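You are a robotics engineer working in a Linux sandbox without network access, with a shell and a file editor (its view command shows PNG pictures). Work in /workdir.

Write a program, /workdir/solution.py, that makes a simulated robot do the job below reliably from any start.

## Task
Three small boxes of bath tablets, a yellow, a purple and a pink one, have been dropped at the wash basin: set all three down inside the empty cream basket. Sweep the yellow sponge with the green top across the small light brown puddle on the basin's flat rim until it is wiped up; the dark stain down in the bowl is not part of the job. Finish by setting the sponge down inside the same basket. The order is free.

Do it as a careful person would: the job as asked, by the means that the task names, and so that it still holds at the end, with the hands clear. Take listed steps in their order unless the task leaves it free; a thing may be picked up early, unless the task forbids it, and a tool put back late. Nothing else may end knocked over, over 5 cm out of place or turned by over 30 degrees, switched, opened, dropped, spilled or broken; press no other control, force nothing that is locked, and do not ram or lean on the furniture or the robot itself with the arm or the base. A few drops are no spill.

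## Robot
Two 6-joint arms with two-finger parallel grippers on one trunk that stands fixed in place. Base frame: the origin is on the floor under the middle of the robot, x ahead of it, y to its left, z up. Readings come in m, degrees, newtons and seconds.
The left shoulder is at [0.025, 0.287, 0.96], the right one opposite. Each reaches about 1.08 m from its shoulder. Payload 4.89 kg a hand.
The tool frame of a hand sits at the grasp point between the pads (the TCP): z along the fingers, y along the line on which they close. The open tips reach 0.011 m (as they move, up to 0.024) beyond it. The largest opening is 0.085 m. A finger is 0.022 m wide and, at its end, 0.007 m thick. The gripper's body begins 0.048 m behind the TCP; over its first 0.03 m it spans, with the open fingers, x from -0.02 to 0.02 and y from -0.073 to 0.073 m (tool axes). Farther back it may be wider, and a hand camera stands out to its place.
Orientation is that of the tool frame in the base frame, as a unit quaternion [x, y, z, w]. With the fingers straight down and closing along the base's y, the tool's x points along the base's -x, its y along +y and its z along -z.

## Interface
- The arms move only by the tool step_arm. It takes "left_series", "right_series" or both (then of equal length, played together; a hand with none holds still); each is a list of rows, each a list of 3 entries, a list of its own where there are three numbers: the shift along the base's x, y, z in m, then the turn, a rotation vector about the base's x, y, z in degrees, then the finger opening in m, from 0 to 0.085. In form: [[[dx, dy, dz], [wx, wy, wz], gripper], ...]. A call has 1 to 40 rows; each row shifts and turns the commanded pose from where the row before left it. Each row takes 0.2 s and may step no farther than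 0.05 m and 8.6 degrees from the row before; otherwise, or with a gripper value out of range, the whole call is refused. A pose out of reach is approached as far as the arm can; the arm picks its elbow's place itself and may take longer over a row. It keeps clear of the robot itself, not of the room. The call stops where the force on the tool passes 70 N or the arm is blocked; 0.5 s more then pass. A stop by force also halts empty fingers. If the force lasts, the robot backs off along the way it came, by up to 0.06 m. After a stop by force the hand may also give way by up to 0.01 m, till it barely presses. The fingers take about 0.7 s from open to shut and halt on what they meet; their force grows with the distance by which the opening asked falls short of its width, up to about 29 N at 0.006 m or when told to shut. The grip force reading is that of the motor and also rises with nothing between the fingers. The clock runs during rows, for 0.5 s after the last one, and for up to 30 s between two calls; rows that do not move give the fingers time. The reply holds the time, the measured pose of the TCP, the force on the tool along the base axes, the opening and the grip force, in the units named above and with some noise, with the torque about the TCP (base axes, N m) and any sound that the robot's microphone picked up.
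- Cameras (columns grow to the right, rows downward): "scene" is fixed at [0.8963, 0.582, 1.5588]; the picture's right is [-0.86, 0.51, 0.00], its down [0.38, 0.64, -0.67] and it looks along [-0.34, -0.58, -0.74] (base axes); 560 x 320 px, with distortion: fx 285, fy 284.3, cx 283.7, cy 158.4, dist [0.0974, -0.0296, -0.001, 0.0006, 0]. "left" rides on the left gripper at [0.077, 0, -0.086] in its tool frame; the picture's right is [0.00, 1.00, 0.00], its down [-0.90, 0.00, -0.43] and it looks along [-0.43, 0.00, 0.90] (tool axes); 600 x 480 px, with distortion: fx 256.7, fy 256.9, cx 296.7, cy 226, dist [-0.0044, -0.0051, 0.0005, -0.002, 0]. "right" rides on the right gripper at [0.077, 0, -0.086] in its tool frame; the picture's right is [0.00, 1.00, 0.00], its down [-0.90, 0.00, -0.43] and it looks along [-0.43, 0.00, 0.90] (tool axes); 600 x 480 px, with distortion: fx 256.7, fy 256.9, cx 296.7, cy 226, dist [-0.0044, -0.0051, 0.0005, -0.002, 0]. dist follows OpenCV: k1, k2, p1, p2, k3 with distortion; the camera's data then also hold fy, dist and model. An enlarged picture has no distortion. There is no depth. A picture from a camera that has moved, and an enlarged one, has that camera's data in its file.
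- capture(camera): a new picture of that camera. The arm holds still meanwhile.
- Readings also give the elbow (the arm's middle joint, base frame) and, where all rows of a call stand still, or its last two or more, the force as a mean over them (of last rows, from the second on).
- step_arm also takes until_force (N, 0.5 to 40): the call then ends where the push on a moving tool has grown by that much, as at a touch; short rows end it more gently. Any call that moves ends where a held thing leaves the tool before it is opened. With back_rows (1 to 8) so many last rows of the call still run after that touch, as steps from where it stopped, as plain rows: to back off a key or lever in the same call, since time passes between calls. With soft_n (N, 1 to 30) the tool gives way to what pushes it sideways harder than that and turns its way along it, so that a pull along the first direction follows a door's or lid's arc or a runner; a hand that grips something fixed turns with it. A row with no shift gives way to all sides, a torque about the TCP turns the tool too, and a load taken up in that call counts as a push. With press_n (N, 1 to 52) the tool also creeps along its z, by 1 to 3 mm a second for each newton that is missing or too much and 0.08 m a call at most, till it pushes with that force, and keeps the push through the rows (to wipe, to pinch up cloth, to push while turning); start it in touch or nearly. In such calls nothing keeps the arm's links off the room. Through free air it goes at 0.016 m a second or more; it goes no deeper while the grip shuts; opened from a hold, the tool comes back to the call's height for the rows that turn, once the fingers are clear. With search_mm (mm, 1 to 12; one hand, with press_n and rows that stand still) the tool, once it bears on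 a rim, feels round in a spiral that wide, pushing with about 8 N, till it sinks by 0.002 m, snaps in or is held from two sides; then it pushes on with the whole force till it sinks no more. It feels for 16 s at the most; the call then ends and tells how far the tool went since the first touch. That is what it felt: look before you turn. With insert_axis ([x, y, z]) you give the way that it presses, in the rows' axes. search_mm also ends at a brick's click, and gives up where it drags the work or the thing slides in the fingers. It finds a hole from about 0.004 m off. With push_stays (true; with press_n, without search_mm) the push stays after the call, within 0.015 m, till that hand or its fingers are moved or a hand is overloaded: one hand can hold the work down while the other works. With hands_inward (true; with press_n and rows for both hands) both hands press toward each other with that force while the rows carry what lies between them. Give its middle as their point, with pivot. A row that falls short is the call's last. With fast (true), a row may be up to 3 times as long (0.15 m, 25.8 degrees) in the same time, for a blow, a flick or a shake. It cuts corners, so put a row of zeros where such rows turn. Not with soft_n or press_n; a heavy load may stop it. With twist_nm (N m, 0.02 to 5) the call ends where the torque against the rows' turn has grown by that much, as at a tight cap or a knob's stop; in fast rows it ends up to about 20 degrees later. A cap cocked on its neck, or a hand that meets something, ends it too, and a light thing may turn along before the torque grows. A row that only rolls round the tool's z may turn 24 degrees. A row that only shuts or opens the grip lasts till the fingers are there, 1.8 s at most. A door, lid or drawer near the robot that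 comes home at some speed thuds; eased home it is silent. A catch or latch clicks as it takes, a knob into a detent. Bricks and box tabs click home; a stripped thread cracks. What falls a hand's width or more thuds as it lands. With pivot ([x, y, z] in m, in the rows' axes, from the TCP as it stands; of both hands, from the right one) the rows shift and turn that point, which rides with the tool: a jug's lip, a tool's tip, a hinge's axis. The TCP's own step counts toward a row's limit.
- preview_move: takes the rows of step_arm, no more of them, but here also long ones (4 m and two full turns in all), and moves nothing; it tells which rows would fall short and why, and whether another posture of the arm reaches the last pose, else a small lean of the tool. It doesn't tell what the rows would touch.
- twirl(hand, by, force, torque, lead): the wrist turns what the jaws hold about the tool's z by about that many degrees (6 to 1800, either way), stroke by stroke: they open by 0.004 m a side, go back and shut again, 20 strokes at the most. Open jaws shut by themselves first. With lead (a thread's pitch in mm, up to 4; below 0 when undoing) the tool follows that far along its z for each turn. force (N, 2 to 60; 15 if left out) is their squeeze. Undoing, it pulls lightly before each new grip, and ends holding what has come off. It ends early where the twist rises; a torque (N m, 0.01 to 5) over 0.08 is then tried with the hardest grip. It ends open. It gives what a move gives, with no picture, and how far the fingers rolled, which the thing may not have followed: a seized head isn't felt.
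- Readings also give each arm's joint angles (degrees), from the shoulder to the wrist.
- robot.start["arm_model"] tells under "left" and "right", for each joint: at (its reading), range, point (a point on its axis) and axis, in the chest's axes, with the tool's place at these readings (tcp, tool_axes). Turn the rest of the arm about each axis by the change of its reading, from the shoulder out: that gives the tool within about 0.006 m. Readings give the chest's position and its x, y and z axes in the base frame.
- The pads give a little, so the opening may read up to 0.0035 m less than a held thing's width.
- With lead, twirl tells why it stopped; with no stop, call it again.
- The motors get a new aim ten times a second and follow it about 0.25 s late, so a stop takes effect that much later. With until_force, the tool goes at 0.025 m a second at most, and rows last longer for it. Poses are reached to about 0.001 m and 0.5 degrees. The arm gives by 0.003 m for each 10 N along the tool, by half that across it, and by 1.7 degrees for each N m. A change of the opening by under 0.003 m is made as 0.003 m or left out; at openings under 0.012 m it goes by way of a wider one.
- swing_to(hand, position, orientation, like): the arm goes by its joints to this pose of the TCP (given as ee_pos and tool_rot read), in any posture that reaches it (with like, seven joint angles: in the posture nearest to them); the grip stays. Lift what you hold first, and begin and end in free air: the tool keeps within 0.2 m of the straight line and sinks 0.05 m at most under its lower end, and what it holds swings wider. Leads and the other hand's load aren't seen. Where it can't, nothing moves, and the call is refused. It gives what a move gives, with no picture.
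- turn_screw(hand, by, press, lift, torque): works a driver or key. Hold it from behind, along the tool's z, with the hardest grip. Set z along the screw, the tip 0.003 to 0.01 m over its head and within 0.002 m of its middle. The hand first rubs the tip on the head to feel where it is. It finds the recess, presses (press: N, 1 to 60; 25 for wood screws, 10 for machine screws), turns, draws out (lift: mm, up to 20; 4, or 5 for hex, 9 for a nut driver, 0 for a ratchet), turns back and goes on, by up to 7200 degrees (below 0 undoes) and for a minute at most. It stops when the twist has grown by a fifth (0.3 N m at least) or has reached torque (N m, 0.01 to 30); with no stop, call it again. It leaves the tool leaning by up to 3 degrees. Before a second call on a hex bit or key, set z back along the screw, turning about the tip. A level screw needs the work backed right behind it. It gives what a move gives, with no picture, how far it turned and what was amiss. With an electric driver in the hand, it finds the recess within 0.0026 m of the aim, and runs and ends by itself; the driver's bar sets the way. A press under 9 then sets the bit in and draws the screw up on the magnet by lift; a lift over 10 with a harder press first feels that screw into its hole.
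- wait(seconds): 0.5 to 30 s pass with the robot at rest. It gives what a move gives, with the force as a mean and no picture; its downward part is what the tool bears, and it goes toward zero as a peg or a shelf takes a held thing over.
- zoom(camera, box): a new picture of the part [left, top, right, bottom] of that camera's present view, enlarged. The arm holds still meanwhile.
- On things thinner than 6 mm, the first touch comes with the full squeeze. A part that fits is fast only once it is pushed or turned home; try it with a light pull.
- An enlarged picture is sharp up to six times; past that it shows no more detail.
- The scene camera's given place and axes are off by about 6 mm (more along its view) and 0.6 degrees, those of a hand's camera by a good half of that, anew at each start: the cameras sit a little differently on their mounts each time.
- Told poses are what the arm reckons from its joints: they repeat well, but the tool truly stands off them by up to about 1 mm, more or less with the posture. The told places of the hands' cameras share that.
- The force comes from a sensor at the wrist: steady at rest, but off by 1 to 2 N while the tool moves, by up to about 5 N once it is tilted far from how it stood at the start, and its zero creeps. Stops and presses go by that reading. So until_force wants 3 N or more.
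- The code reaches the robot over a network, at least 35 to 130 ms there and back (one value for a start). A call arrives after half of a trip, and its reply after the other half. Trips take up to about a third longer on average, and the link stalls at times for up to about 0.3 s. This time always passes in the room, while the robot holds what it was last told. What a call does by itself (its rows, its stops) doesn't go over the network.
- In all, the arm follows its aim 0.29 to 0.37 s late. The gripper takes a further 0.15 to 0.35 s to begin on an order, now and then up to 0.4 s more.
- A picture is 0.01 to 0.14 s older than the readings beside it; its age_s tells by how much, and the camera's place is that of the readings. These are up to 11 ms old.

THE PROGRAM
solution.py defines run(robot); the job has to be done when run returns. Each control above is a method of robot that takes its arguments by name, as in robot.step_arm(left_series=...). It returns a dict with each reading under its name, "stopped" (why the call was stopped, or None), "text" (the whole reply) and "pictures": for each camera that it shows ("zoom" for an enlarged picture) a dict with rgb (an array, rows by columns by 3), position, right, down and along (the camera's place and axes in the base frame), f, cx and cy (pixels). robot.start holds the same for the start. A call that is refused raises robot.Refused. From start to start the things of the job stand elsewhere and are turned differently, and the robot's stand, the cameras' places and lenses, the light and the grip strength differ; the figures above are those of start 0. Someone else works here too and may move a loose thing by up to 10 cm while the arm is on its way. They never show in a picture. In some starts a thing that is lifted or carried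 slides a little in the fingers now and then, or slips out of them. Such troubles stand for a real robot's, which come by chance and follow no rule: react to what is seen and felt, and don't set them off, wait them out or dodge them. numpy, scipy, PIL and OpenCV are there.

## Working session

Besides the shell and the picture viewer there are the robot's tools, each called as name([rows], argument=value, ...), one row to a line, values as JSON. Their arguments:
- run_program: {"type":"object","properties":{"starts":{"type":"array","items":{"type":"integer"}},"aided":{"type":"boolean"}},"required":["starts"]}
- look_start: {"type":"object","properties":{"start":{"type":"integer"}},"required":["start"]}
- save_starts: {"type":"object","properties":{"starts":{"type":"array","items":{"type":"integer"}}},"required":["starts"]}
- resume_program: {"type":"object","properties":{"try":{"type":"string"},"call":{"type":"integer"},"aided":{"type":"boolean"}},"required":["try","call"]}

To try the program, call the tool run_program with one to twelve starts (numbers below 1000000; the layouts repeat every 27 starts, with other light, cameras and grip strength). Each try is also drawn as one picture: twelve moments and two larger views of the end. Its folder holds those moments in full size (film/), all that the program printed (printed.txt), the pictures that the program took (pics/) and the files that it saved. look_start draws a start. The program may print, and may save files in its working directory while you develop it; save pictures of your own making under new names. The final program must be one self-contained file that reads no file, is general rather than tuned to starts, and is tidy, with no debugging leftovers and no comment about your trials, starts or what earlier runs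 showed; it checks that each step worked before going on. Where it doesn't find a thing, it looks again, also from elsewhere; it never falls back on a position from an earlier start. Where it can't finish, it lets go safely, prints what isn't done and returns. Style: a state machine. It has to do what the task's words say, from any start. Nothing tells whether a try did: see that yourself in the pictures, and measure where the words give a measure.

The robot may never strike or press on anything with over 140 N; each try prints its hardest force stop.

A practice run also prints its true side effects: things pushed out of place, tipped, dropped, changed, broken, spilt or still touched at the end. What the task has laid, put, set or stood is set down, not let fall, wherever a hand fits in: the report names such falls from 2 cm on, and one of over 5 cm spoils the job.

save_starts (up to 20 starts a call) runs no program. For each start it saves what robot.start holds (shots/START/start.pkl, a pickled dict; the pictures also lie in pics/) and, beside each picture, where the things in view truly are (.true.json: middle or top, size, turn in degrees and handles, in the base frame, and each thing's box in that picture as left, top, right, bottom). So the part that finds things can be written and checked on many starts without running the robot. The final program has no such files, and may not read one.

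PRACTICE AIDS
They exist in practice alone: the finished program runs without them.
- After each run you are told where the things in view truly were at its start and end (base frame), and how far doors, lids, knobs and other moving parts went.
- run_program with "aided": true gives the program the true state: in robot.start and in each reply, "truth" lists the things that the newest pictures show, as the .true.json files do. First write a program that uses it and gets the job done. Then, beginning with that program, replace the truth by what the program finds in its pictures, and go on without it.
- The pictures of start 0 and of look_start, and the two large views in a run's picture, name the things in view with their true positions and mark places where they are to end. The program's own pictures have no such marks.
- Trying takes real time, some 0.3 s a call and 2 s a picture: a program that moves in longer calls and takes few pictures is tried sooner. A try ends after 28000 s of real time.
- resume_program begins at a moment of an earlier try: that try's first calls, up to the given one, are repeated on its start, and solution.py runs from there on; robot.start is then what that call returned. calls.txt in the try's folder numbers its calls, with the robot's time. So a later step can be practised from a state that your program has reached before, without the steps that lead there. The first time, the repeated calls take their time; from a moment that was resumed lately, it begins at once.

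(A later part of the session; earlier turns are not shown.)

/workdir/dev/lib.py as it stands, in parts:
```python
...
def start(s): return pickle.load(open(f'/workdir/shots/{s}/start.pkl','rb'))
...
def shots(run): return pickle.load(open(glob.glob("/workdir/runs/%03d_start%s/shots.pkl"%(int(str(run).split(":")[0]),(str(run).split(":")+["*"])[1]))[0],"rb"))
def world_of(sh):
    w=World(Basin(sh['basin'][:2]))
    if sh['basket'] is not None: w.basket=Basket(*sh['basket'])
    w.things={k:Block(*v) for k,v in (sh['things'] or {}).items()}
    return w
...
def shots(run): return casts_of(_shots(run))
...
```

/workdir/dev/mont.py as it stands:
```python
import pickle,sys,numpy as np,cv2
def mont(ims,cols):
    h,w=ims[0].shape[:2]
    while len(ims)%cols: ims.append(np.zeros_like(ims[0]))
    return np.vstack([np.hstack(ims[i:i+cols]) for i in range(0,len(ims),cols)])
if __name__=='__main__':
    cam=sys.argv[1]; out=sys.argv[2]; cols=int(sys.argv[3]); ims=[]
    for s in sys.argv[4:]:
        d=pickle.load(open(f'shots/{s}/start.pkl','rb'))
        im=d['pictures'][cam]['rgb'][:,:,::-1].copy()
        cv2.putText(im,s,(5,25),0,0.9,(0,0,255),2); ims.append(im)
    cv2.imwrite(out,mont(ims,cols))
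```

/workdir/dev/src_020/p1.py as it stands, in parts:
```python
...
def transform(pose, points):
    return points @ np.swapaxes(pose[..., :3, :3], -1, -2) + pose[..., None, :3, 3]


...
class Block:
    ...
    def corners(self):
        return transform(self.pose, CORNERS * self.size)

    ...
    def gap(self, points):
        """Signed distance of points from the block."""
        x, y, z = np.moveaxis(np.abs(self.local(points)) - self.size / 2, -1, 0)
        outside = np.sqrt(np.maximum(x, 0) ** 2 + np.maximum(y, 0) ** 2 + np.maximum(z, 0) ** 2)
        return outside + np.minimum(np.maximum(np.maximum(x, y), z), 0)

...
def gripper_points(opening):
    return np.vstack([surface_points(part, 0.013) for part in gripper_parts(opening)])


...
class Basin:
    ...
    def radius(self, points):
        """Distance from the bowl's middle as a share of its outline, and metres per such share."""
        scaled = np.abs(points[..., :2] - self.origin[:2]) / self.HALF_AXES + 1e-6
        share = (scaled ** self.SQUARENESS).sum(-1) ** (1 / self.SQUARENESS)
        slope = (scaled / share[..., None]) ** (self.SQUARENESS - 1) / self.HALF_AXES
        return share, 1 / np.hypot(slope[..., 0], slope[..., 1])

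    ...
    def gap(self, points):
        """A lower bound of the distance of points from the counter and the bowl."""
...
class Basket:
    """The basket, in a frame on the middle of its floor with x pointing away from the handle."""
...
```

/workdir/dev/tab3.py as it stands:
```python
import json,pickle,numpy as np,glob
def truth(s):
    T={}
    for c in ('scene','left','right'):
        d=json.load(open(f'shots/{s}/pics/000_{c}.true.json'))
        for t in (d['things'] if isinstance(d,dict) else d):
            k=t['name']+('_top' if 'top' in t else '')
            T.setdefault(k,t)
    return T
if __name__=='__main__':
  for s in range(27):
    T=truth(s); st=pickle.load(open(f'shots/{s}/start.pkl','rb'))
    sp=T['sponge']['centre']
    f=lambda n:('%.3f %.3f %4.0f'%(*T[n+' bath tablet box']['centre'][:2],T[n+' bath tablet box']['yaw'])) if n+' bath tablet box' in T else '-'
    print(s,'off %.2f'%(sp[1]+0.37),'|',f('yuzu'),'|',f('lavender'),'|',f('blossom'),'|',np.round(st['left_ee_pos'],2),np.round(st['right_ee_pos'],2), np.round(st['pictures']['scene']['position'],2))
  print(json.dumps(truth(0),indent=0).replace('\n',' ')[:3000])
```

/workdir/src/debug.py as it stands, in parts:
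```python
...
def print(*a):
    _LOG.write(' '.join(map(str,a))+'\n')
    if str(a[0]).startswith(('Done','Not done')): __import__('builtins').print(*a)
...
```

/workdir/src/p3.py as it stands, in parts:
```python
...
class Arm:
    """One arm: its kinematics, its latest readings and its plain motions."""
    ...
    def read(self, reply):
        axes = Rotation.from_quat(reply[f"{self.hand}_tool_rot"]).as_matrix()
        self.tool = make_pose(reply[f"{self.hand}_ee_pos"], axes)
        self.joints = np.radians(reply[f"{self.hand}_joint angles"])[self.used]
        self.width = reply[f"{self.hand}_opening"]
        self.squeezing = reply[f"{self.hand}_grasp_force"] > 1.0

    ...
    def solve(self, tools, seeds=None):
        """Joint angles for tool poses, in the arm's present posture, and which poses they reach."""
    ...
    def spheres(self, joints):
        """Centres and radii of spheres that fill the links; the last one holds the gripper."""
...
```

run_program(starts=[154,155,156,157,158,159], aided=true)

```text
start 154: the program ran to its end; ended at 439 s after 171 calls; force stops 0; side effects: none; picture: runs/023_start154/film.png
truly, at the start (base frame, m): yuzu bath tablet box middle [0.809, -0.067, 0.673], turned -171.0 degrees; soap basket top [0.775, 0.255, 0.793], turned -84.0 degrees; lavender bath tablet box middle [0.691, -0.112, 0.673], turned -70.0 degrees; blossom bath tablet box middle [0.863, -0.227, 0.673], turned -51.0 degrees; sponge middle [0.75, -0.47, 0.806]; hand towel middle [0.623, -0.571, 1.028], its own corners [[0.677, -0.541, 0.791], [0.555, -0.566, 0.771], [0.555, -0.575, 0.836], [0.686, -0.583, 0.842]], 5% lying open
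truly, at the end (base frame, m): yuzu bath tablet box middle [0.828, 0.268, 0.824]; soap basket top [0.775, 0.255, 0.793], turned -84.0 degrees; lavender bath tablet box middle [0.825, 0.301, 0.824]; blossom bath tablet box middle [0.833, 0.23, 0.824]; sponge middle [0.723, 0.248, 0.81], turned 98.0 degrees; hand towel middle [0.623, -0.571, 1.028], its own corners [[0.677, -0.541, 0.791], [0.555, -0.566, 0.771], [0.555, -0.575, 0.836], [0.686, -0.583, 0.842]], 5% lying open; soap basket middle [0.771, 0.254, 0.833], turned -84.0 degrees; toothbrush middle [0.851, -0.476, 0.885], turned 10.0 degrees; rinsing cup middle [0.795, -0.555, 0.833], turned -90.0 degrees; mirror heater switch middle [1.003, 0.128, 1.179], turned to -10.0 degrees (shut -10.0, open 10.0); tissue box middle [0.601, 0.582, 1.038], turned -76.0 degrees; white toothbrush stand middle [0.85, -0.472, 0.812], turned -80.0 degrees; toothbrush middle [0.911, -0.405, 0.875], turned -90.0 degrees; flat tray middle [0.602, 0.587, 1.043], turned -76.0 degrees
truly, parts that move: mirror heater switch turns from -10 (shut) to 10 (open) degrees: -10 at the start, -10 to -10 on the way, -10 at the end; drain knob slides from 0 (shut) to 24 (open) mm: -0 at the start, -0 to -0 on the way, -0 at the end; pop-up plug slides from 0 (shut) to 12 (open) mm: 12 at the start, 12 to 12 on the way, 12 at the end; left vanity door turns from 0 (shut) to 100 (open) degrees: 0 at the start, 0 to 0 on the way, 0 at the end; right vanity door turns from 0 (shut) to 86 (open) degrees: 0 at the start, 0 to 0 on the way, 0 at the end; basin tap turns from 0 (shut) to 28 (open) degrees: -0 at the start, -0 to -0 on the way, -0 at the end; small vanity drawer slides from 0 (shut) to 336 (open) mm: 0 at the start, 0 to 0 on the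 way, 0 at the end
Done: the rim is dry and all lies in the basket.

start 155: the program ran to its end; ended at 360 s after 137 calls; force stops 0; side effects: none; picture: runs/023_start155/film.png
truly, at the start (base frame, m): yuzu bath tablet box middle [0.804, -0.078, 0.673], turned 55.0 degrees; soap basket top [0.775, 0.305, 0.793], turned -84.0 degrees; lavender bath tablet box middle [0.668, -0.101, 0.673], turned 122.0 degrees; blossom bath tablet box middle [0.872, -0.147, 0.673], turned -50.0 degrees; sponge middle [0.75, -0.42, 0.806]; hand towel middle [0.623, -0.52, 1.028], its own corners [[0.677, -0.491, 0.791], [0.555, -0.516, 0.771], [0.555, -0.525, 0.836], [0.686, -0.533, 0.842]], 5% lying open; soap basket middle [0.771, 0.305, 0.833], turned -84.0 degrees; washer power button middle [0.424, 0.542, 0.98], slid to -0.0 (shut 0.0, open 0.003)
truly, at the end (base frame, m): yuzu bath tablet box middle [0.829, 0.311, 0.824]; soap basket top [0.775, 0.305, 0.793], turned -84.0 degrees; lavender bath tablet box middle [0.825, 0.348, 0.824]; blossom bath tablet box middle [0.833, 0.275, 0.824]; sponge middle [0.724, 0.298, 0.81]; hand towel middle [0.623, -0.52, 1.028], its own corners [[0.677, -0.491, 0.791], [0.555, -0.516, 0.771], [0.555, -0.525, 0.836], [0.686, -0.533, 0.842]], 5% lying open; soap basket middle [0.771, 0.305, 0.833], turned -84.0 degrees; washer power button middle [0.424, 0.542, 0.98], slid to -0.0 (shut 0.0, open 0.003); toothbrush middle [0.851, -0.425, 0.885], turned 10.0 degrees; rinsing cup middle [0.795, -0.505, 0.833], turned -90.0 degrees; tissue box middle [0.601, 0.632, 1.038], turned -76.0 degrees; mirror heater switch middle [1.003, 0.178, 1.179], turned to -10.0 degrees (shut -10.0, open 10.0); mirror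 light switch middle [1.003, 0.178, 1.214], turned to -10.0 degrees (shut -10.0, open 10.0); white toothbrush stand middle [0.85, -0.422, 0.812], turned -80.0 degrees; toothbrush middle [0.911, -0.355, 0.875], turned -90.0 degrees; flat tray middle [0.601, 0.637, 1.043], turned -76.0 degrees
truly, parts that move: washer power button slides from 0 (shut) to 3 (open) mm: -0 at the start, -0 to -0 on the way, -0 at the end; mirror heater switch turns from -10 (shut) to 10 (open) degrees: -10 at the start, -10 to -10 on the way, -10 at the end; mirror light switch turns from -10 (shut) to 10 (open) degrees: -10 at the start, -10 to -10 on the way, -10 at the end; drain knob slides from 0 (shut) to 24 (open) mm: -0 at the start, -0 to -0 on the way, -0 at the end; pop-up plug slides from 0 (shut) to 12 (open) mm: 12 at the start, 12 to 12 on the way, 12 at the end; left vanity door turns from 0 (shut) to 100 (open) degrees: 0 at the start, 0 to 0 on the way, 0 at the end; right vanity door turns from 0 (shut) to 86 (open) degrees: 0 at the start, 0 to 0 on the way, 0 at the end; basin tap turns from 0 (shut) to 28 (open) degrees: -0 at the start, -0 to -0 on the way, -0 at the end
Done: the rim is dry and all lies in the basket.

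start 156: the program ran to its end; ended at 435 s after 169 calls; force stops 0; side effects: none; picture: runs/023_start156/film.png
truly, at the start (base frame, m): yuzu bath tablet box middle [0.828, -0.004, 0.673], turned -9.0 degrees; soap basket top [0.775, 0.305, 0.793], turned -84.0 degrees; lavender bath tablet box middle [0.689, -0.098, 0.673], turned -96.0 degrees; blossom bath tablet box middle [0.812, -0.158, 0.673], turned -120.0 degrees; sponge middle [0.75, -0.42, 0.806]; hand towel middle [0.623, -0.52, 1.028], its own corners [[0.677, -0.491, 0.791], [0.555, -0.516, 0.771], [0.555, -0.525, 0.836], [0.686, -0.533, 0.842]], 5% lying open; toothbrush middle [0.851, -0.425, 0.885], turned 10.0 degrees; soap basket middle [0.771, 0.305, 0.833], turned -84.0 degrees; rinsing cup middle [0.795, -0.505, 0.833], turned -90.0 degrees; white toothbrush stand middle [0.85, -0.422, 0.812], turned -80.0 degrees; toothbrush middle [0.911, -0.355, 0.875], turned -90.0 degrees; washer power button middle [0.424, 0.542, 0.98], slid to -0.0 (shut 0.0, open 0.003); toothpaste tube middle [0.875, -0.468, 0.867], turned -100.0 degrees; toothbrush middle [0.913, -0.385, 0.875], turned -30.0 degrees
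truly, at the end (base frame, m): yuzu bath tablet box middle [0.837, 0.345, 0.824]; soap basket top [0.784, 0.334, 0.793], turned -83.0 degrees; lavender bath tablet box middle [0.842, 0.307, 0.824]; blossom bath tablet box middle [0.833, 0.379, 0.824]; sponge middle [0.733, 0.328, 0.81], turned 97.0 degrees; hand towel middle [0.623, -0.52, 1.028], its own corners [[0.677, -0.491, 0.791], [0.555, -0.516, 0.771], [0.555, -0.525, 0.836], [0.686, -0.533, 0.842]], 5% lying open; soap basket middle [0.78, 0.334, 0.833], turned -83.0 degrees; washer power button middle [0.424, 0.542, 0.98], slid to -0.0 (shut 0.0, open 0.003); toothbrush middle [0.851, -0.425, 0.885], turned 10.0 degrees; rinsing cup middle [0.795, -0.505, 0.833], turned -90.0 degrees; tissue box middle [0.601, 0.632, 1.038], turned -76.0 degrees; washer start button middle [0.424, 0.602, 0.98], slid to -0.0 (shut 0.0, open 0.003); white toothbrush stand middle [0.85, -0.422, 0.812], turned -80.0 degrees; flat tray middle [0.601, 0.637, 1.043], turned -76.0 degrees; toothbrush middle [0.911, -0.355, 0.875], turned -90.0 degrees
truly, parts that move: washer power button slides from 0 (shut) to 3 (open) mm: -0 at the start, -0 to -0 on the way, -0 at the end; baby oil flip cap turns from 0 (shut) to 150 (open) degrees: -0 at the start, -0 to -0 on the way, -0 at the end; skin milk flip cap turns from 0 (shut) to 150 (open) degrees: -0 at the start, -0 to -0 on the way, -0 at the end; pop-up plug slides from 0 (shut) to 12 (open) mm: 12 at the start, 12 to 12 on the way, 12 at the end; basin tap turns from 0 (shut) to 28 (open) degrees: -0 at the start, -0 to -0 on the way, -0 at the end; right vanity door turns from 0 (shut) to 86 (open) degrees: 0 at the start, 0 to 0 on the way, 0 at the end; drain knob slides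 from 0 (shut) to 24 (open) mm: -0 at the start, -0 to -0 on the way, -0 at the end; washer start button slides from 0 (shut) to 3 (open) mm: -0 at the start, -0 to -0 on the way, -0 at the end
Done: the rim is dry and all lies in the basket.

start 157: the program ran to its end; ended at 381 s after 145 calls; force stops 0; side effects: none; picture: runs/023_start157/film.png
truly, at the start (base frame, m): yuzu bath tablet box middle [0.788, 0.071, 0.673], turned -91.0 degrees; soap basket top [0.775, 0.355, 0.793], turned -84.0 degrees; lavender bath tablet box middle [0.684, -0.054, 0.673], turned -88.0 degrees; blossom bath tablet box middle [0.8, -0.112, 0.673], turned -102.0 degrees; sponge middle [0.75, -0.37, 0.806]; hand towel middle [0.623, -0.47, 1.028], its own corners [[0.677, -0.441, 0.791], [0.555, -0.466, 0.771], [0.555, -0.475, 0.836], [0.686, -0.483, 0.842]], 5% lying open
truly, at the end (base frame, m): yuzu bath tablet box middle [0.832, 0.333, 0.824]; soap basket top [0.775, 0.355, 0.793], turned -84.0 degrees; lavender bath tablet box middle [0.829, 0.364, 0.824]; blossom bath tablet box middle [0.825, 0.401, 0.824]; sponge middle [0.724, 0.349, 0.81], turned 96.0 degrees; hand towel middle [0.623, -0.47, 1.028], its own corners [[0.677, -0.441, 0.791], [0.555, -0.466, 0.771], [0.555, -0.475, 0.836], [0.686, -0.483, 0.842]], 5% lying open; soap basket middle [0.771, 0.355, 0.833], turned -84.0 degrees; toothbrush middle [0.851, -0.375, 0.885], turned 10.0 degrees; rinsing cup middle [0.795, -0.455, 0.833], turned -90.0 degrees; mirror heater switch middle [1.003, 0.228, 1.179], turned to -10.0 degrees (shut -10.0, open 10.0); mirror light switch middle [1.003, 0.228, 1.214], turned to -10.0 degrees (shut -10.0, open 10.0); white toothbrush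 stand middle [0.85, -0.372, 0.812], turned -80.0 degrees; flat tray middle [0.601, 0.687, 1.043], turned -76.0 degrees; toothbrush middle [0.911, -0.305, 0.875], turned -90.0 degrees
truly, parts that move: mirror heater switch turns from -10 (shut) to 10 (open) degrees: -10 at the start, -10 to -10 on the way, -10 at the end; mirror light switch turns from -10 (shut) to 10 (open) degrees: -10 at the start, -10 to -10 on the way, -10 at the end; drain knob slides from 0 (shut) to 24 (open) mm: -0 at the start, -0 to -0 on the way, -0 at the end; pop-up plug slides from 0 (shut) to 12 (open) mm: 12 at the start, 12 to 12 on the way, 12 at the end; basin tap turns from 0 (shut) to 28 (open) degrees: -0 at the start, -0 to -0 on the way, -0 at the end
Done: the rim is dry and all lies in the basket.

start 158: the program ran to its end; ended at 383 s after 146 calls; force stops 0; side effects: none; picture: runs/023_start158/film.png
truly, at the start (base frame, m): yuzu bath tablet box middle [0.751, 0.049, 0.673], turned -20.0 degrees; soap basket top [0.775, 0.305, 0.793], turned -84.0 degrees; lavender bath tablet box middle [0.697, -0.076, 0.673], turned 159.0 degrees; blossom bath tablet box middle [0.798, -0.122, 0.673], turned -6.0 degrees; sponge middle [0.75, -0.42, 0.806]; hand towel middle [0.623, -0.52, 1.028], its own corners [[0.677, -0.491, 0.791], [0.555, -0.516, 0.771], [0.555, -0.525, 0.836], [0.686, -0.533, 0.842]], 5% lying open; soap basket middle [0.771, 0.305, 0.833], turned -84.0 degrees; mirror heater switch middle [1.003, 0.178, 1.179], turned to -10.0 degrees (shut -10.0, open 10.0); washer power button middle [0.424, 0.542, 0.98], slid to -0.0 (shut 0.0, open 0.003); mirror light switch middle [1.003, 0.178, 1.214], turned to -10.0 degrees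 (shut -10.0, open 10.0); tissue box middle [0.601, 0.632, 1.038], turned -76.0 degrees; flat tray middle [0.601, 0.637, 1.043], turned -76.0 degrees; washer lint filter middle [0.78, 0.607, 0.999], turned -90.0 degrees; soap bar middle [0.968, 0.2, 0.802], turned -70.0 degrees; lip balm stick middle [0.99, 0.25, 0.824], turned -90.0 degrees
truly, at the end (base frame, m): yuzu bath tablet box middle [0.83, 0.316, 0.824]; soap basket top [0.775, 0.305, 0.793], turned -84.0 degrees; lavender bath tablet box middle [0.826, 0.352, 0.824]; blossom bath tablet box middle [0.835, 0.28, 0.824]; sponge middle [0.725, 0.299, 0.81], turned 97.0 degrees; hand towel middle [0.623, -0.52, 1.028], its own corners [[0.677, -0.491, 0.791], [0.555, -0.516, 0.771], [0.555, -0.525, 0.836], [0.686, -0.533, 0.842]], 5% lying open; soap basket middle [0.771, 0.305, 0.833], turned -84.0 degrees; washer power button middle [0.424, 0.542, 0.98], slid to -0.0 (shut 0.0, open 0.003); toothbrush middle [0.851, -0.425, 0.885], turned 10.0 degrees; rinsing cup middle [0.795, -0.505, 0.833], turned -90.0 degrees; tissue box middle [0.601, 0.632, 1.038], turned -76.0 degrees; mirror heater switch middle [1.003, 0.178, 1.179], turned to -10.0 degrees (shut -10.0, open 10.0); flat tray middle [0.601, 0.637, 1.043], turned -76.0 degrees; mirror light switch middle [1.003, 0.178, 1.214], turned to -10.0 degrees (shut -10.0, open 10.0); white toothbrush stand middle [0.85, -0.422, 0.812], turned -80.0 degrees; toothbrush middle [0.911, -0.355, 0.875], turned -90.0 degrees
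truly, parts that move: mirror heater switch turns from -10 (shut) to 10 (open) degrees: -10 at the start, -10 to -10 on the way, -10 at the end; washer power button slides from 0 (shut) to 3 (open) mm: -0 at the start, -0 to -0 on the way, -0 at the end; mirror light switch turns from -10 (shut) to 10 (open) degrees: -10 at the start, -10 to -10 on the way, -10 at the end; drain knob slides from 0 (shut) to 24 (open) mm: -0 at the start, -0 to -0 on the way, -0 at the end; pop-up plug slides from 0 (shut) to 12 (open) mm: 12 at the start, 12 to 12 on the way, 12 at the end; left vanity door turns from 0 (shut) to 100 (open) degrees: 0 at the start, 0 to 0 on the way, 0 at the end; small vanity drawer slides from 0 (shut) to 336 (open) mm: 0 at the start, 0 to 0 on the way, 0 at the end; right vanity door turns from 0 (shut) to 86 (open) degrees: 0 at the start, 0 to 0 on the way, 0 at the end
Done: the rim is dry and all lies in the basket.

start 159: the program ran to its end; ended at 425 s after 168 calls; force stops 0; side effects: none; picture: runs/023_start159/film.png
truly, at the start (base frame, m): yuzu bath tablet box middle [0.815, 0.077, 0.673], turned 75.0 degrees; soap basket top [0.775, 0.305, 0.793], turned -84.0 degrees; lavender bath tablet box middle [0.744, -0.11, 0.673], turned -32.0 degrees; blossom bath tablet box middle [0.864, -0.133, 0.673], turned 9.0 degrees; sponge middle [0.75, -0.42, 0.806]; hand towel middle [0.623, -0.521, 1.028], its own corners [[0.677, -0.491, 0.791], [0.555, -0.516, 0.771], [0.555, -0.525, 0.836], [0.686, -0.533, 0.842]], 5% lying open; soap basket middle [0.771, 0.304, 0.833], turned -84.0 degrees; toothbrush middle [0.851, -0.426, 0.885], turned 10.0 degrees; rinsing cup middle [0.795, -0.505, 0.833], turned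 -90.0 degrees; mirror heater switch middle [1.003, 0.178, 1.179], turned to -10.0 degrees (shut -10.0, open 10.0); toothbrush middle [0.911, -0.355, 0.875], turned -90.0 degrees; mirror light switch middle [1.003, 0.178, 1.214], turned to -10.0 degrees (shut -10.0, open 10.0); toothbrush middle [0.913, -0.385, 0.875], turned -30.0 degrees; tissue box middle [0.601, 0.632, 1.038], turned -76.0 degrees; toothpaste tube middle [0.875, -0.468, 0.867], turned -100.0 degrees; white toothbrush stand middle [0.85, -0.422, 0.812], turned -80.0 degrees
truly, at the end (base frame, m): yuzu bath tablet box middle [0.829, 0.318, 0.824]; soap basket top [0.775, 0.305, 0.793], turned -84.0 degrees; lavender bath tablet box middle [0.826, 0.35, 0.824]; blossom bath tablet box middle [0.834, 0.281, 0.824]; sponge middle [0.725, 0.3, 0.81], turned 96.0 degrees; hand towel middle [0.623, -0.521, 1.028], its own corners [[0.677, -0.491, 0.791], [0.555, -0.516, 0.771], [0.555, -0.525, 0.836], [0.686, -0.533, 0.842]], 5% lying open; soap basket middle [0.771, 0.304, 0.833], turned -84.0 degrees; toothbrush middle [0.851, -0.426, 0.885], turned 10.0 degrees; tissue box middle [0.601, 0.632, 1.038], turned -76.0 degrees; rinsing cup middle [0.795, -0.505, 0.833], turned -90.0 degrees; mirror heater switch middle [1.003, 0.178, 1.179], turned to -10.0 degrees (shut -10.0, open 10.0); flat tray middle [0.602, 0.637, 1.043], turned -76.0 degrees; mirror light switch middle [1.003, 0.178, 1.214], turned to -10.0 degrees (shut -10.0, open 10.0); white toothbrush stand middle [0.85, -0.422, 0.812], turned -80.0 degrees; toothbrush middle [0.911, -0.355, 0.875], turned -90.0 degrees
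truly, parts that move: mirror heater switch turns from -10 (shut) to 10 (open) degrees: -10 at the start, -10 to -10 on the way, -10 at the end; mirror light switch turns from -10 (shut) to 10 (open) degrees: -10 at the start, -10 to -10 on the way, -10 at the end; drain knob slides from 0 (shut) to 24 (open) mm: -0 at the start, -0 to -0 on the way, -0 at the end; pop-up plug slides from 0 (shut) to 12 (open) mm: 12 at the start, 12 to 12 on the way, 12 at the end; basin tap turns from 0 (shut) to 28 (open) degrees: -0 at the start, -0 to -0 on the way, -0 at the end; right vanity door turns from 0 (shut) to 86 (open) degrees: 0 at the start, 0 to 0 on the way, 0 at the end
Done: the rim is dry and all lies in the basket.
```

```bash
cd /workdir && python dev/skim.py 23 | cut -c1-170 | head -70; echo; grep -n "basket\|SET_DOWN\|touch\|APPROACH\|!!" runs/023_start156/log.txt | cut -c1-150 | head -40
```

```text
== 023_start154
12:   !! TEST SHIFT basket [ 0.005 -0.056 -7.427]
30:   !! TEST SHIFT GRASP yellow box [-0.025  0.001  0.   ]
32:   .. left t 85.4 [0.7847, -0.0654, 0.7078] F [1.3, -0.6, 1.4] w 0.0853 g 1.4 stopped in row 17 (left hand): TOUCH the row's line, as far along as the tool got
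33:grasp, yellow box: the hand touched something on the way down
38:   !! TEST SHIFT PLAN pink box [0.006 0.022 0.   ]
49:   !! TEST SHIFT GRASP pink box [0.001 0.023 0.   ]
51:   .. left t 108.3 [0.8613, -0.1998, 0.717] F [0.1, -1.6, 3.8] w 0.0469 g 0.4 stopped in row 16 (left hand): TOUCH the row's line, as far along as the tool got
52:grasp, pink box: the hand touched something on the way down
63:   !! TEST SHIFT basket [ 0.009 -0.033  0.461]
115:   !! TEST SHIFT PLAN sponge [-0.039 -0.013  0.   ]
143:   !! TEST SHIFT basket [ 0.025 -0.025  4.625]
== 023_start155
6:   !! TEST SHIFT PLAN purple box [0.046 0.052 0.   ]
32:   !! TEST SHIFT basket [-0.031  0.06   4.03 ]
78:   !! TEST SHIFT PLAN sponge [-0.039 -0.015  0.   ]
112:   #41 thing sponge 0.95 [0.724 0.299 0.802] thin-elev 90 err [ 0  1 -8]
== 023_start156
9:   !! TEST SHIFT GRASP yellow box [-0.034 -0.001  0.   ]
12:grasp, yellow box: it is not between the fingers
17:   !! TEST SHIFT PLAN purple box [0.05 0.05 0.  ]
24:   !! TEST SHIFT GRASP purple box [-0.017  0.016  0.   ]
27:grasp, purple box: it is not between the fingers
63:   !! TEST SHIFT basket [-0.002  0.059 -6.012]
77:   !! moved soap basket_top [0.775, 0.305, 0.793] [0.784, 0.334, 0.793] -83.0
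78:   !! moved blossom bath tablet box [0.825, 0.35, 0.824] [0.833, 0.379, 0.824] None
79:   !! moved soap basket [0.771, 0.305, 0.833] [0.78, 0.334, 0.833] -84.0 -83.0
113:   !! TEST SHIFT PLAN sponge [-0.026  0.01   0.   ]
== 023_start157
6:   !! TEST SHIFT PLAN yellow box [-0.044  0.048  0.   ]
9:   #2 thing sponge 0.60 [0.786 0.054 0.678] thin-elev 11 err [  36  424 -128]
11:approach, yellow box: it is not where it was
14:   #3 thing sponge 0.67 [0.786 0.054 0.678] thin-elev 11 err [  36  424 -128]
16:   #4 thing sponge 0.66 [0.786 0.054 0.678] thin-elev 11 err [  36  424 -128]
21:   !! TEST SHIFT PLAN purple box [-0.022  0.003  0.   ]
28:   !! TEST SHIFT GRASP purple box [-0.027  0.006  0.   ]
31:grasp, purple box: it is not between the fingers
52:   !! TEST SHIFT GRASP yellow box [-0.035  0.02   0.   ]
55:grasp, yellow box: it is not between the fingers
88:   !! TEST SHIFT PLAN sponge [-0.064 -0.005  0.   ]
== 023_start158
12:   !! TEST SHIFT GRASP yellow box [ 0.034 -0.025  0.   ]
14:   .. left t 23.1 [0.7848, 0.0213, 0.7033] F [1.8, -0.7, 1.5] w 0.0851 g 0.1 stopped in row 17 (left hand): TOUCH the row's line, as far along as the tool got
15:grasp, yellow box: the hand touched something on the way down
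20:   !! TEST SHIFT PLAN purple box [-0.027 -0.013  0.   ]
30:   !! TEST SHIFT basket [-0.005 -0.015 -4.65 ]
48:   !! TEST SHIFT GRASP pink box [-0.028 -0.014  0.   ]
50:   .. left t 107.7 [0.7713, -0.1333, 0.705] F [0.3, 0.9, 2.6] w 0.0851 g 0.1 stopped in row 18 (left hand): TOUCH the row's line, as far along as the tool got
51:grasp, pink box: the hand touched something on the way down
62:   !! TEST SHIFT basket [ 0.014  0.027 -5.115]
120:   !! TEST SHIFT basket [-0.014 -0.006 -2.825]
== 023_start159
6:   !! TEST SHIFT PLAN purple box [ 0.019 -0.098  0.   ]
14:   !! TEST SHIFT GRASP purple box [-0.026 -0.007  0.   ]
17:grasp, purple box: it is not between the fingers
38:   !! TEST SHIFT GRASP yellow box [ 0.001 -0.021  0.   ]
40:   .. left t 97.7 [0.819, 0.0569, 0.7048] F [1.0, 0.3, 1.8] w 0.0853 g 0.2 stopped in row 17 (left hand): TOUCH the row's line, as far along as the tool got
41:grasp, yellow box: the hand touched something on the way down
69:~   #22 thing pink box 0.92 [0.749 0.085 0.654] thin-elev 90 err [-1  1  0]
72:[186s cpu 22] APPROACH pink box left room 12 lean 45 w 0.06 tipped -90 camup False
73:~   #23 thing pink box 0.98 [0.75  0.085 0.654] thin-elev 90 err [0 1 0]
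104:   !! TEST SHIFT GRASP sponge [-0.013  0.02   0.   ]
107:grasp, sponge: it is not between the fingers

3:   #0 basket 0.92/0.92 [0.774 0.306 6.198] err [-1.  1.] 0.2
7:[10s cpu 5] APPROACH yellow box left room 10 lean 0 w 0.022 tipped 0 camup False
9:   !! TEST SHIFT GRASP yellow box [-0.034 -0.001  0.   ]
17:   !! TEST SHIFT PLAN purple box [0.05 0.05 0.  ]
19:[31s cpu 10] APPROACH purple box left room 10 lean 0 w 0.06 tipped 0 camup False
22:[38s cpu 13] APPROACH purple box left room 10 lean 16 w 0.06 tipped 0 camup True
24:   !! TEST SHIFT GRASP purple box [-0.017  0.016  0.   ]
33:[57s cpu 17] APPROACH pink box left room 10 lean 16 w 0.06 tipped 0 camup False
40:[83s cpu 20] SET_DOWN pink box [0.708 0.082 0.673] uv [-0.09  -0.216] lean 14 w 0.0555
41:   .. touch at [0.7077, 0.0774, 0.6978] g 5.4 dz -2
45:[95s cpu 20] APPROACH pink box left room 10 lean 30 w 0.06 tipped 0 camup False
52:   #17 basket 0.96/0.95 [0.773 0.33  3.444] err [-2. 25.] -2.6
53:[118s cpu 22] SET_DOWN pink box [0.824 0.349 0.823] uv [0.054 0.037] lean 30 w 0.0555
54:   .. touch at [0.8246, 0.3452, 0.8461] g 4.9 dz 2
58:[129s cpu 23] APPROACH yellow box left room 10 lean 22 w 0.06 tipped 0 camup False
63:   !! TEST SHIFT basket [-0.002  0.059 -6.012]
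66:[154s cpu 25] SET_DOWN yellow box [0.708 0.082 0.673] uv [-0.065 -0.283] lean 22 w 0.0555
67:   .. touch at [0.7074, 0.0794, 0.6969] g 5.6 dz 1
71:[165s cpu 26] APPROACH yellow box left room 10 lean 38 w 0.06 tipped 0 camup False
77:   !! moved soap basket_top [0.775, 0.305, 0.793] [0.784, 0.334, 0.793] -83.0
78:   !! moved blossom bath tablet box [0.825, 0.35, 0.824] [0.833, 0.379, 0.824] None
79:   !! moved soap basket [0.771, 0.305, 0.833] [0.78, 0.334, 0.833] -84.0 -83.0
81:   #27 basket 0.89/0.83 [ 0.786  0.361 -0.764] err [ 2. 27.] -7.8
82:   #28 basket 0.86/0.51 [0.784 0.335 7.683] err [-0.  1.] 0.7
83:   #28 basket 0.87/0.87 [0.783 0.336 7.335] err [-1.  2.] 0.3
88:[207s cpu 30] SET_DOWN yellow box [0.837 0.345 0.823] uv [0.054 0.002] lean 38 w 0.0555
89:   .. touch at [0.8372, 0.3422, 0.8434] g 5.1 dz -1
93:[218s cpu 31] APPROACH purple box left room 10 lean 16 w 0.06 tipped 0 camup False
97:[237s cpu 31] APPROACH purple box left room 10 lean 16 w 0.06 tipped 0 camup False
105:   #35 basket 0.89/0.87 [0.782 0.339 8.126] err [-2.  5.] 1.1
107:[274s cpu 34] SET_DOWN purple box [0.841 0.31  0.823] uv [ 0.054 -0.033] lean 17 w 0.0551
108:   .. touch at [0.8409, 0.3089, 0.8473] g 3.9 dz -1
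113:   !! TEST SHIFT PLAN sponge [-0.026  0.01   0.   ]
115:[300s cpu 35] APPROACH sponge right room 12 lean 38 w 0.064 tipped 0 camup True
118:[302s cpu 36] APPROACH sponge right room 9 lean 38 w 0.064 tipped 0 camup True
126:   .. touch at [0.7123, -0.3976, 0.8262] g 5.3
132:[355s cpu 39] SET_DOWN sponge [0.758 0.082 0.659] uv [-0.058 -0.248] lean 42 w 0.0437
133:   .. touch at [0.7626, 0.0739, 0.6778] g 5.5 dz -6
140:[377s cpu 41] APPROACH sponge left room 8 lean 22 w 0.064 tipped 0 camup True
147:   #49 basket 0.81/0.80 [0.786 0.336 7.048] err [2. 2.] 0.0
```

```bash
cd /workdir && sed -n 52,72p runs/023_start159/log.txt | cut -c1-170; echo; sed -n 63,83p runs/023_start156/log.txt | cut -c1-170; python dev/show.py 23:159:20 21 22 23:156:17 25 27
```

```text
[121s cpu 15] CARRY yellow box 
   #16 held yellow box 0.99 [0.83  0.319 0.908] thin-elev 1 err [0 1 2] g 5.0 w 0.0556 adj [0. 0. 1.] 1
   #16 basket 0.93/0.89 [0.774 0.304 5.76 ] err [-1. -1.] -0.2
[134s cpu 15] SET_DOWN yellow box [0.829 0.318 0.823] uv [0.054 0.005] lean 18 w 0.0556
   .. touch at [0.8303, 0.3135, 0.8485] g 5.6 dz 1
   #17 thing yellow box 0.97 [0.829 0.319 0.823] thin-elev 0 err [ 0  1 -1]
[145s cpu 16] CHOOSE yellow box 
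[145s cpu 16] PLAN pink box 
[145s cpu 17] APPROACH pink box left room 12 lean 22 w 0.022 tipped 0 camup False
   #18 thing pink box 0.98 [ 0.862 -0.133  0.673] thin-elev 0 err [-2  0  0] true tilt 0 dyaw -0
[156s cpu 17] GRASP pink box 
   #19 thing pink box 0.94 [ 0.863 -0.133  0.673] thin-elev 0 err [-1  0  0] true tilt 0 dyaw -1
   #20 held pink box 0.97 [ 0.863 -0.132  0.758] thin-elev 0 err [-1  1  1] g 6.0 w 0.0155 adj [-0.  0.  0.] 0
[166s cpu 18] CARRY pink box 
   #21 held pink box 0.96 [0.71  0.088 0.758] thin-elev 0 err [ 0 -1  2] g 6.2 w 0.0155 adj [ 0. -0. -0.] 0
[174s cpu 19] SET_DOWN pink box [0.709 0.088 0.673] uv [-0.092 -0.21 ] lean 22 w 0.0155
   .. touch at [0.7085, 0.0837, 0.7003] g 5.6 dz 1
   #22 thing pink box 0.92 [0.749 0.085 0.654] thin-elev 90 err [-1  1  0]
[186s cpu 19] CHOOSE pink box 
[186s cpu 21] PLAN pink box 
[186s cpu 22] APPROACH pink box left room 12 lean 45 w 0.06 tipped -90 camup False

   !! TEST SHIFT basket [-0.002  0.059 -6.012]
[148s cpu 24] CARRY yellow box 
   #22 held yellow box 0.99 [0.708 0.083 0.758] thin-elev 0 err [ 0 -1  2] g 5.0 w 0.0555 adj [0. 0. 0.] 0
[154s cpu 25] SET_DOWN yellow box [0.708 0.082 0.673] uv [-0.065 -0.283] lean 22 w 0.0555
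   .. touch at [0.7074, 0.0794, 0.6969] g 5.6 dz 1
   #23 thing yellow box 0.99 [0.707 0.083 0.673] thin-elev 0 err [-1  0  0]
[165s cpu 26] CHOOSE yellow box 
[165s cpu 26] PLAN yellow box 
[165s cpu 26] APPROACH yellow box left room 10 lean 38 w 0.06 tipped 0 camup False
   #24 thing yellow box 0.99 [0.707 0.083 0.673] thin-elev 0 err [-1  0  0]
[168s cpu 27] GRASP yellow box 
   #25 thing yellow box 0.97 [0.707 0.083 0.673] thin-elev 0 err [-1  0  0]
   #26 held yellow box 0.99 [0.707 0.083 0.757] thin-elev 0 err [-1 -1  0] g 5.2 w 0.0555 adj [0. 0. 0.] 0
[178s cpu 27] CARRY yellow box 
   !! moved soap basket_top [0.775, 0.305, 0.793] [0.784, 0.334, 0.793] -83.0
   !! moved blossom bath tablet box [0.825, 0.35, 0.824] [0.833, 0.379, 0.824] None
   !! moved soap basket [0.771, 0.305, 0.833] [0.78, 0.334, 0.833] -84.0 -83.0
   #27 held yellow box 0.99 [0.825 0.367 0.908] thin-elev 0 err [-1 -1  0] g 4.5 w 0.0555 adj [ 0. -0.  1.] 0
   #27 basket 0.89/0.83 [ 0.786  0.361 -0.764] err [ 2. 27.] -7.8
   #28 basket 0.86/0.51 [0.784 0.335 7.683] err [-0.  1.] 0.7
   #28 basket 0.87/0.87 [0.783 0.336 7.335] err [-1.  2.] 0.3
```

View /workdir/dev/m1.png

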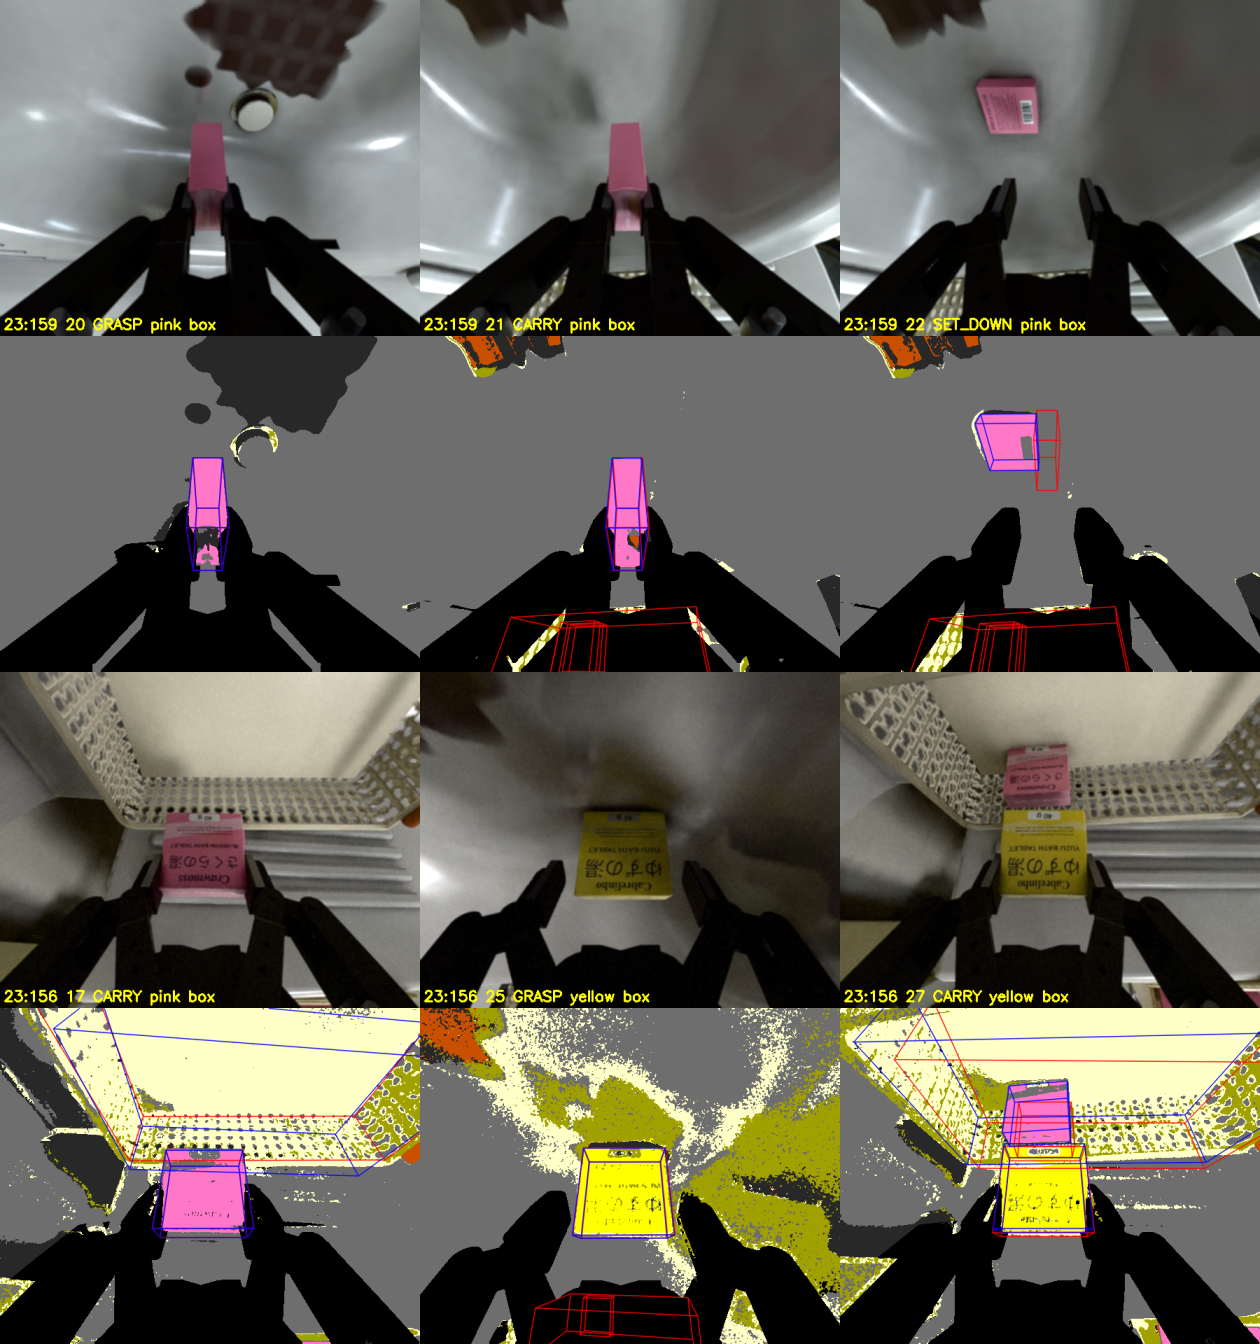

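```bash
cd /workdir && python - <<'E'
exec(open('/workdir/dev/lib.py').read())
S=shots('23:159'); sh=S[22]; w=world_of(sh); b=w.things['pink box']; k=b.corners(); k=k[k[:,2]<b.centre[2]]
s,sc=w.basin.radius(k); print('basin',w.basin.origin,'corners',k,'inside flat by mm',(0.69-s)*sc*1000)
class R: pass
S=shots('23:156'); r=R(); r.start=start(156%27); arm=Arm(r,'left'); B=Basket(0.775,0.305,6)
for i in range(22,27):
    sh=S[i]; j,ok=arm.solve(sh['tool'][None]); c,rad=arm.spheres(j); P=transform(sh['tool'],gripper_points(sh['width']))
    print(i,ok,'hand',round(min(x.gap(P).min() for x in B.walls)*1000),'links',round(min((x.gap(c[0,:-1])-rad[:-1]).min() for x in B.walls)*1000))
E
grep -h "SET_DOWN . *[a-z]* box \[0.[67]" -A3 runs/0{17,18,19,21,22,23}_*/log.txt | grep "SET_DOWN\|thing" | sed 's/\[[0-9]*s cpu [0-9]*\]//; s/uv \[[^]]*\]//; s/err.*//' | paste - - | cut -c1-150 | head -50
```

```text
basin [ 0.774 -0.062  0.   ] corners [[0.714 0.057 0.643]
 [0.692 0.06  0.643]
 [0.724 0.116 0.643]
 [0.703 0.12  0.643]] inside flat by mm [51.334 28.764 13.182 -1.501]
22 [ True] hand 123 links 113
23 [ True] hand 122 links 113
24 [ True] hand 119 links 128
25 [ True] hand 147 links 76
26 [ True] hand 119 links 127
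 SET_DOWN pink box [0.711 0.088 0.673]  lean 22 w 0.0158	   #17 thing pink box 0.96 [0.712 0.089 0.673] thin-elev 0 
 SET_DOWN pink box [0.685 0.085 0.673]  lean 16 w 0.0157	   #16 thing pink box 0.93 [0.683 0.084 0.673] thin-elev 0 
 SET_DOWN pink box [0.712 0.085 0.673]  lean 16 w 0.0151	   #16 thing pink box 0.95 [0.713 0.086 0.673] thin-elev 0 
 SET_DOWN pink box [0.71  0.086 0.673]  lean 1 w 0.0553	   #19 thing pink box 0.90 [0.744 0.096 0.654] thin-elev 90 
 SET_DOWN pink box [0.723 0.3   0.804]  lean 23 w 0.0549	   #24 thing pink box 0.97 [0.724 0.3   0.804] thin-elev 90 
 SET_DOWN pink box [0.684 0.034 0.673]  lean 22 w 0.0155	   #18 thing pink box 0.60 [0.661 0.01  0.682] thin-elev 10 
 SET_DOWN yellow box [0.713 0.031 0.673]  lean 1 w 0.0558	   #11 thing yellow box 0.98 [0.712 0.031 0.673] thin-elev 0 
 SET_DOWN yellow box [0.788 0.031 0.673]  lean 33 w 0.0551	   #29 thing yellow box 0.98 [0.787 0.033 0.673] thin-elev 0 
 SET_DOWN pink box [0.71  0.086 0.673]  lean 30 w 0.0136	   #17 thing pink box 0.95 [0.71  0.088 0.673] thin-elev 0 
 SET_DOWN yellow box [0.707 0.085 0.673]  lean 51 w 0.0547	   #32 thing yellow box 0.98 [0.707 0.082 0.673] thin-elev 0 
 SET_DOWN yellow box [0.707 0.085 0.673]  lean 51 w 0.0557	   #43 thing yellow box 0.98 [0.707 0.083 0.673] thin-elev 0 
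 SET_DOWN purple box [0.708 0.085 0.673]  lean 48 w 0.0545	   #32 thing purple box 0.96 [0.707 0.083 0.673] thin-elev 0 
 SET_DOWN pink box [0.682 0.036 0.673]  lean 9 w 0.0552	   #27 thing pink box 0.96 [0.683 0.038 0.673] thin-elev 0 
 SET_DOWN pink box [0.708 0.085 0.673]  lean 22 w 0.016	   #16 thing pink box 0.95 [0.708 0.086 0.673] thin-elev 0 
 SET_DOWN pink box [0.71  0.031 0.673]  lean 0 w 0.0165	   #27 thing pink box 0.95 [0.71  0.03  0.673] thin-elev 0 
 SET_DOWN pink box [0.71  0.036 0.673]  lean 16 w 0.0156	   #19 thing pink box 0.94 [0.71  0.035 0.673] thin-elev 0 
 SET_DOWN pink box [0.708 0.037 0.673]  lean 16 w 0.0156	   #17 thing pink box 0.94 [0.706 0.036 0.673] thin-elev 0
 SET_DOWN pink box [0.71  0.085 0.673]  lean 31 w 0.0156	   #16 thing pink box 0.96 [0.708 0.085 0.673] thin-elev 0
 SET_DOWN yellow box [0.708 0.037 0.673]  lean 0 w 0.0151	   #17 thing yellow box 0.97 [0.707 0.037 0.669] thin-elev 0
 SET_DOWN pink box [0.711 0.031 0.673]  lean 39 w 0.016	   #31 thing pink box 0.95 [0.71  0.032 0.673] thin-elev 0 
 SET_DOWN pink box [0.711 0.082 0.673]  lean 30 w 0.0156	   #22 thing pink box 0.95 [0.711 0.082 0.673] thin-elev 0 
 SET_DOWN pink box [0.708 0.082 0.673]  lean 14 w 0.0555	   #13 thing pink box 0.98 [0.708 0.081 0.673] thin-elev 0 
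 SET_DOWN yellow box [0.708 0.082 0.673]  lean 22 w 0.0555	   #23 thing yellow box 0.99 [0.707 0.083 0.673] thin-elev 0 
 SET_DOWN pink box [0.709 0.088 0.673]  lean 22 w 0.0155	   #22 thing pink box 0.92 [0.749 0.085 0.654] thin-elev 90 
 SET_DOWN pink box [0.709 0.088 0.673]  lean 48 w 0.0547	   #28 thing pink box 0.97 [0.708 0.089 0.673] thin-elev 0 
```

```bash
cd /workdir && for p in "0.71  0.086 0.673\] uv.*lean 1 " "0.684 0.034 0.673\]"; do f=$(grep -l "SET_DOWN pink box \[$p" runs/0{17,18,19}_*/log.txt); echo $f; grep -B9 -A4 "SET_DOWN pink box \[$p" $f | cut -c1-170; done
```

```text
runs/017_start115/log.txt
[126s cpu 13] APPROACH pink box right room 11 lean 0 w 0.06 camup False
   route right [0, 9] least 11
   #15 thing pink box 0.95 [ 0.863 -0.192  0.675] thin-elev 7 err [-1 -2  2] true tilt 0 dyaw -4
[130s cpu 14] GRASP pink box 
   #16 thing pink box 0.94 [ 0.861 -0.19   0.674] thin-elev 5 err [-3  0  1] true tilt 0 dyaw -3
   #17 held pink box 0.95 [ 0.862 -0.191  0.756] thin-elev 7 err [-3  0  1] g 4.3 w 0.0556 adj [2. 1. 3.] 0
[139s cpu 14] CARRY pink box 
   route right [0, 9] least 11
   #18 held pink box 0.98 [0.71  0.086 0.758] thin-elev 0 err [-3 -1  1] g 4.3 w 0.0553 adj [ 0.  0. -0.] 1
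[147s cpu 15] SET_DOWN pink box [0.71  0.086 0.673] uv [-0.089 -0.212] lean 1 w 0.0553
   .. touch at [0.713, 0.0853, 0.7015] g 5.0 dz 2
   #19 thing pink box 0.90 [0.744 0.096 0.654] thin-elev 90 err [ 0  0 -3]
[158s cpu 16] CHOOSE pink box 
[158s cpu 16] PLAN pink box 
runs/018_start125/log.txt
[94s cpu 12] CHOOSE yellow box 
[94s cpu 12] PLAN pink box 
[94s cpu 13] APPROACH pink box left room 10 lean 22 w 0.022 tipped 0 camup False
   #14 thing pink box 0.98 [ 0.859 -0.142  0.673] thin-elev 0 err [-3  0  0] true tilt 0 dyaw -0
[102s cpu 14] GRASP pink box 
   #15 thing pink box 0.94 [ 0.859 -0.142  0.673] thin-elev 0 err [-3  0  0] true tilt 0 dyaw -0
   #16 held pink box 0.96 [ 0.86  -0.141  0.757] thin-elev 0 err [-2  0 -1] g 5.6 w 0.0158 adj [-0. -1.  0.] 0
[112s cpu 14] CARRY pink box 
   #17 held pink box 0.94 [0.685 0.033 0.759] thin-elev 0 err [ 0 -2  1] g 5.3 w 0.0155 adj [-0. -1. -0.] 0
[120s cpu 16] SET_DOWN pink box [0.684 0.034 0.673] uv [-0.121 -0.26 ] lean 22 w 0.0155
   .. touch at [0.682, 0.0304, 0.6983] g 4.9 dz -1
   #18 thing pink box 0.60 [0.661 0.01  0.682] thin-elev 10 err [-23 -26   9]
[131s cpu 16] CHOOSE pink box 
[131s cpu 17] PLAN yellow box 
```

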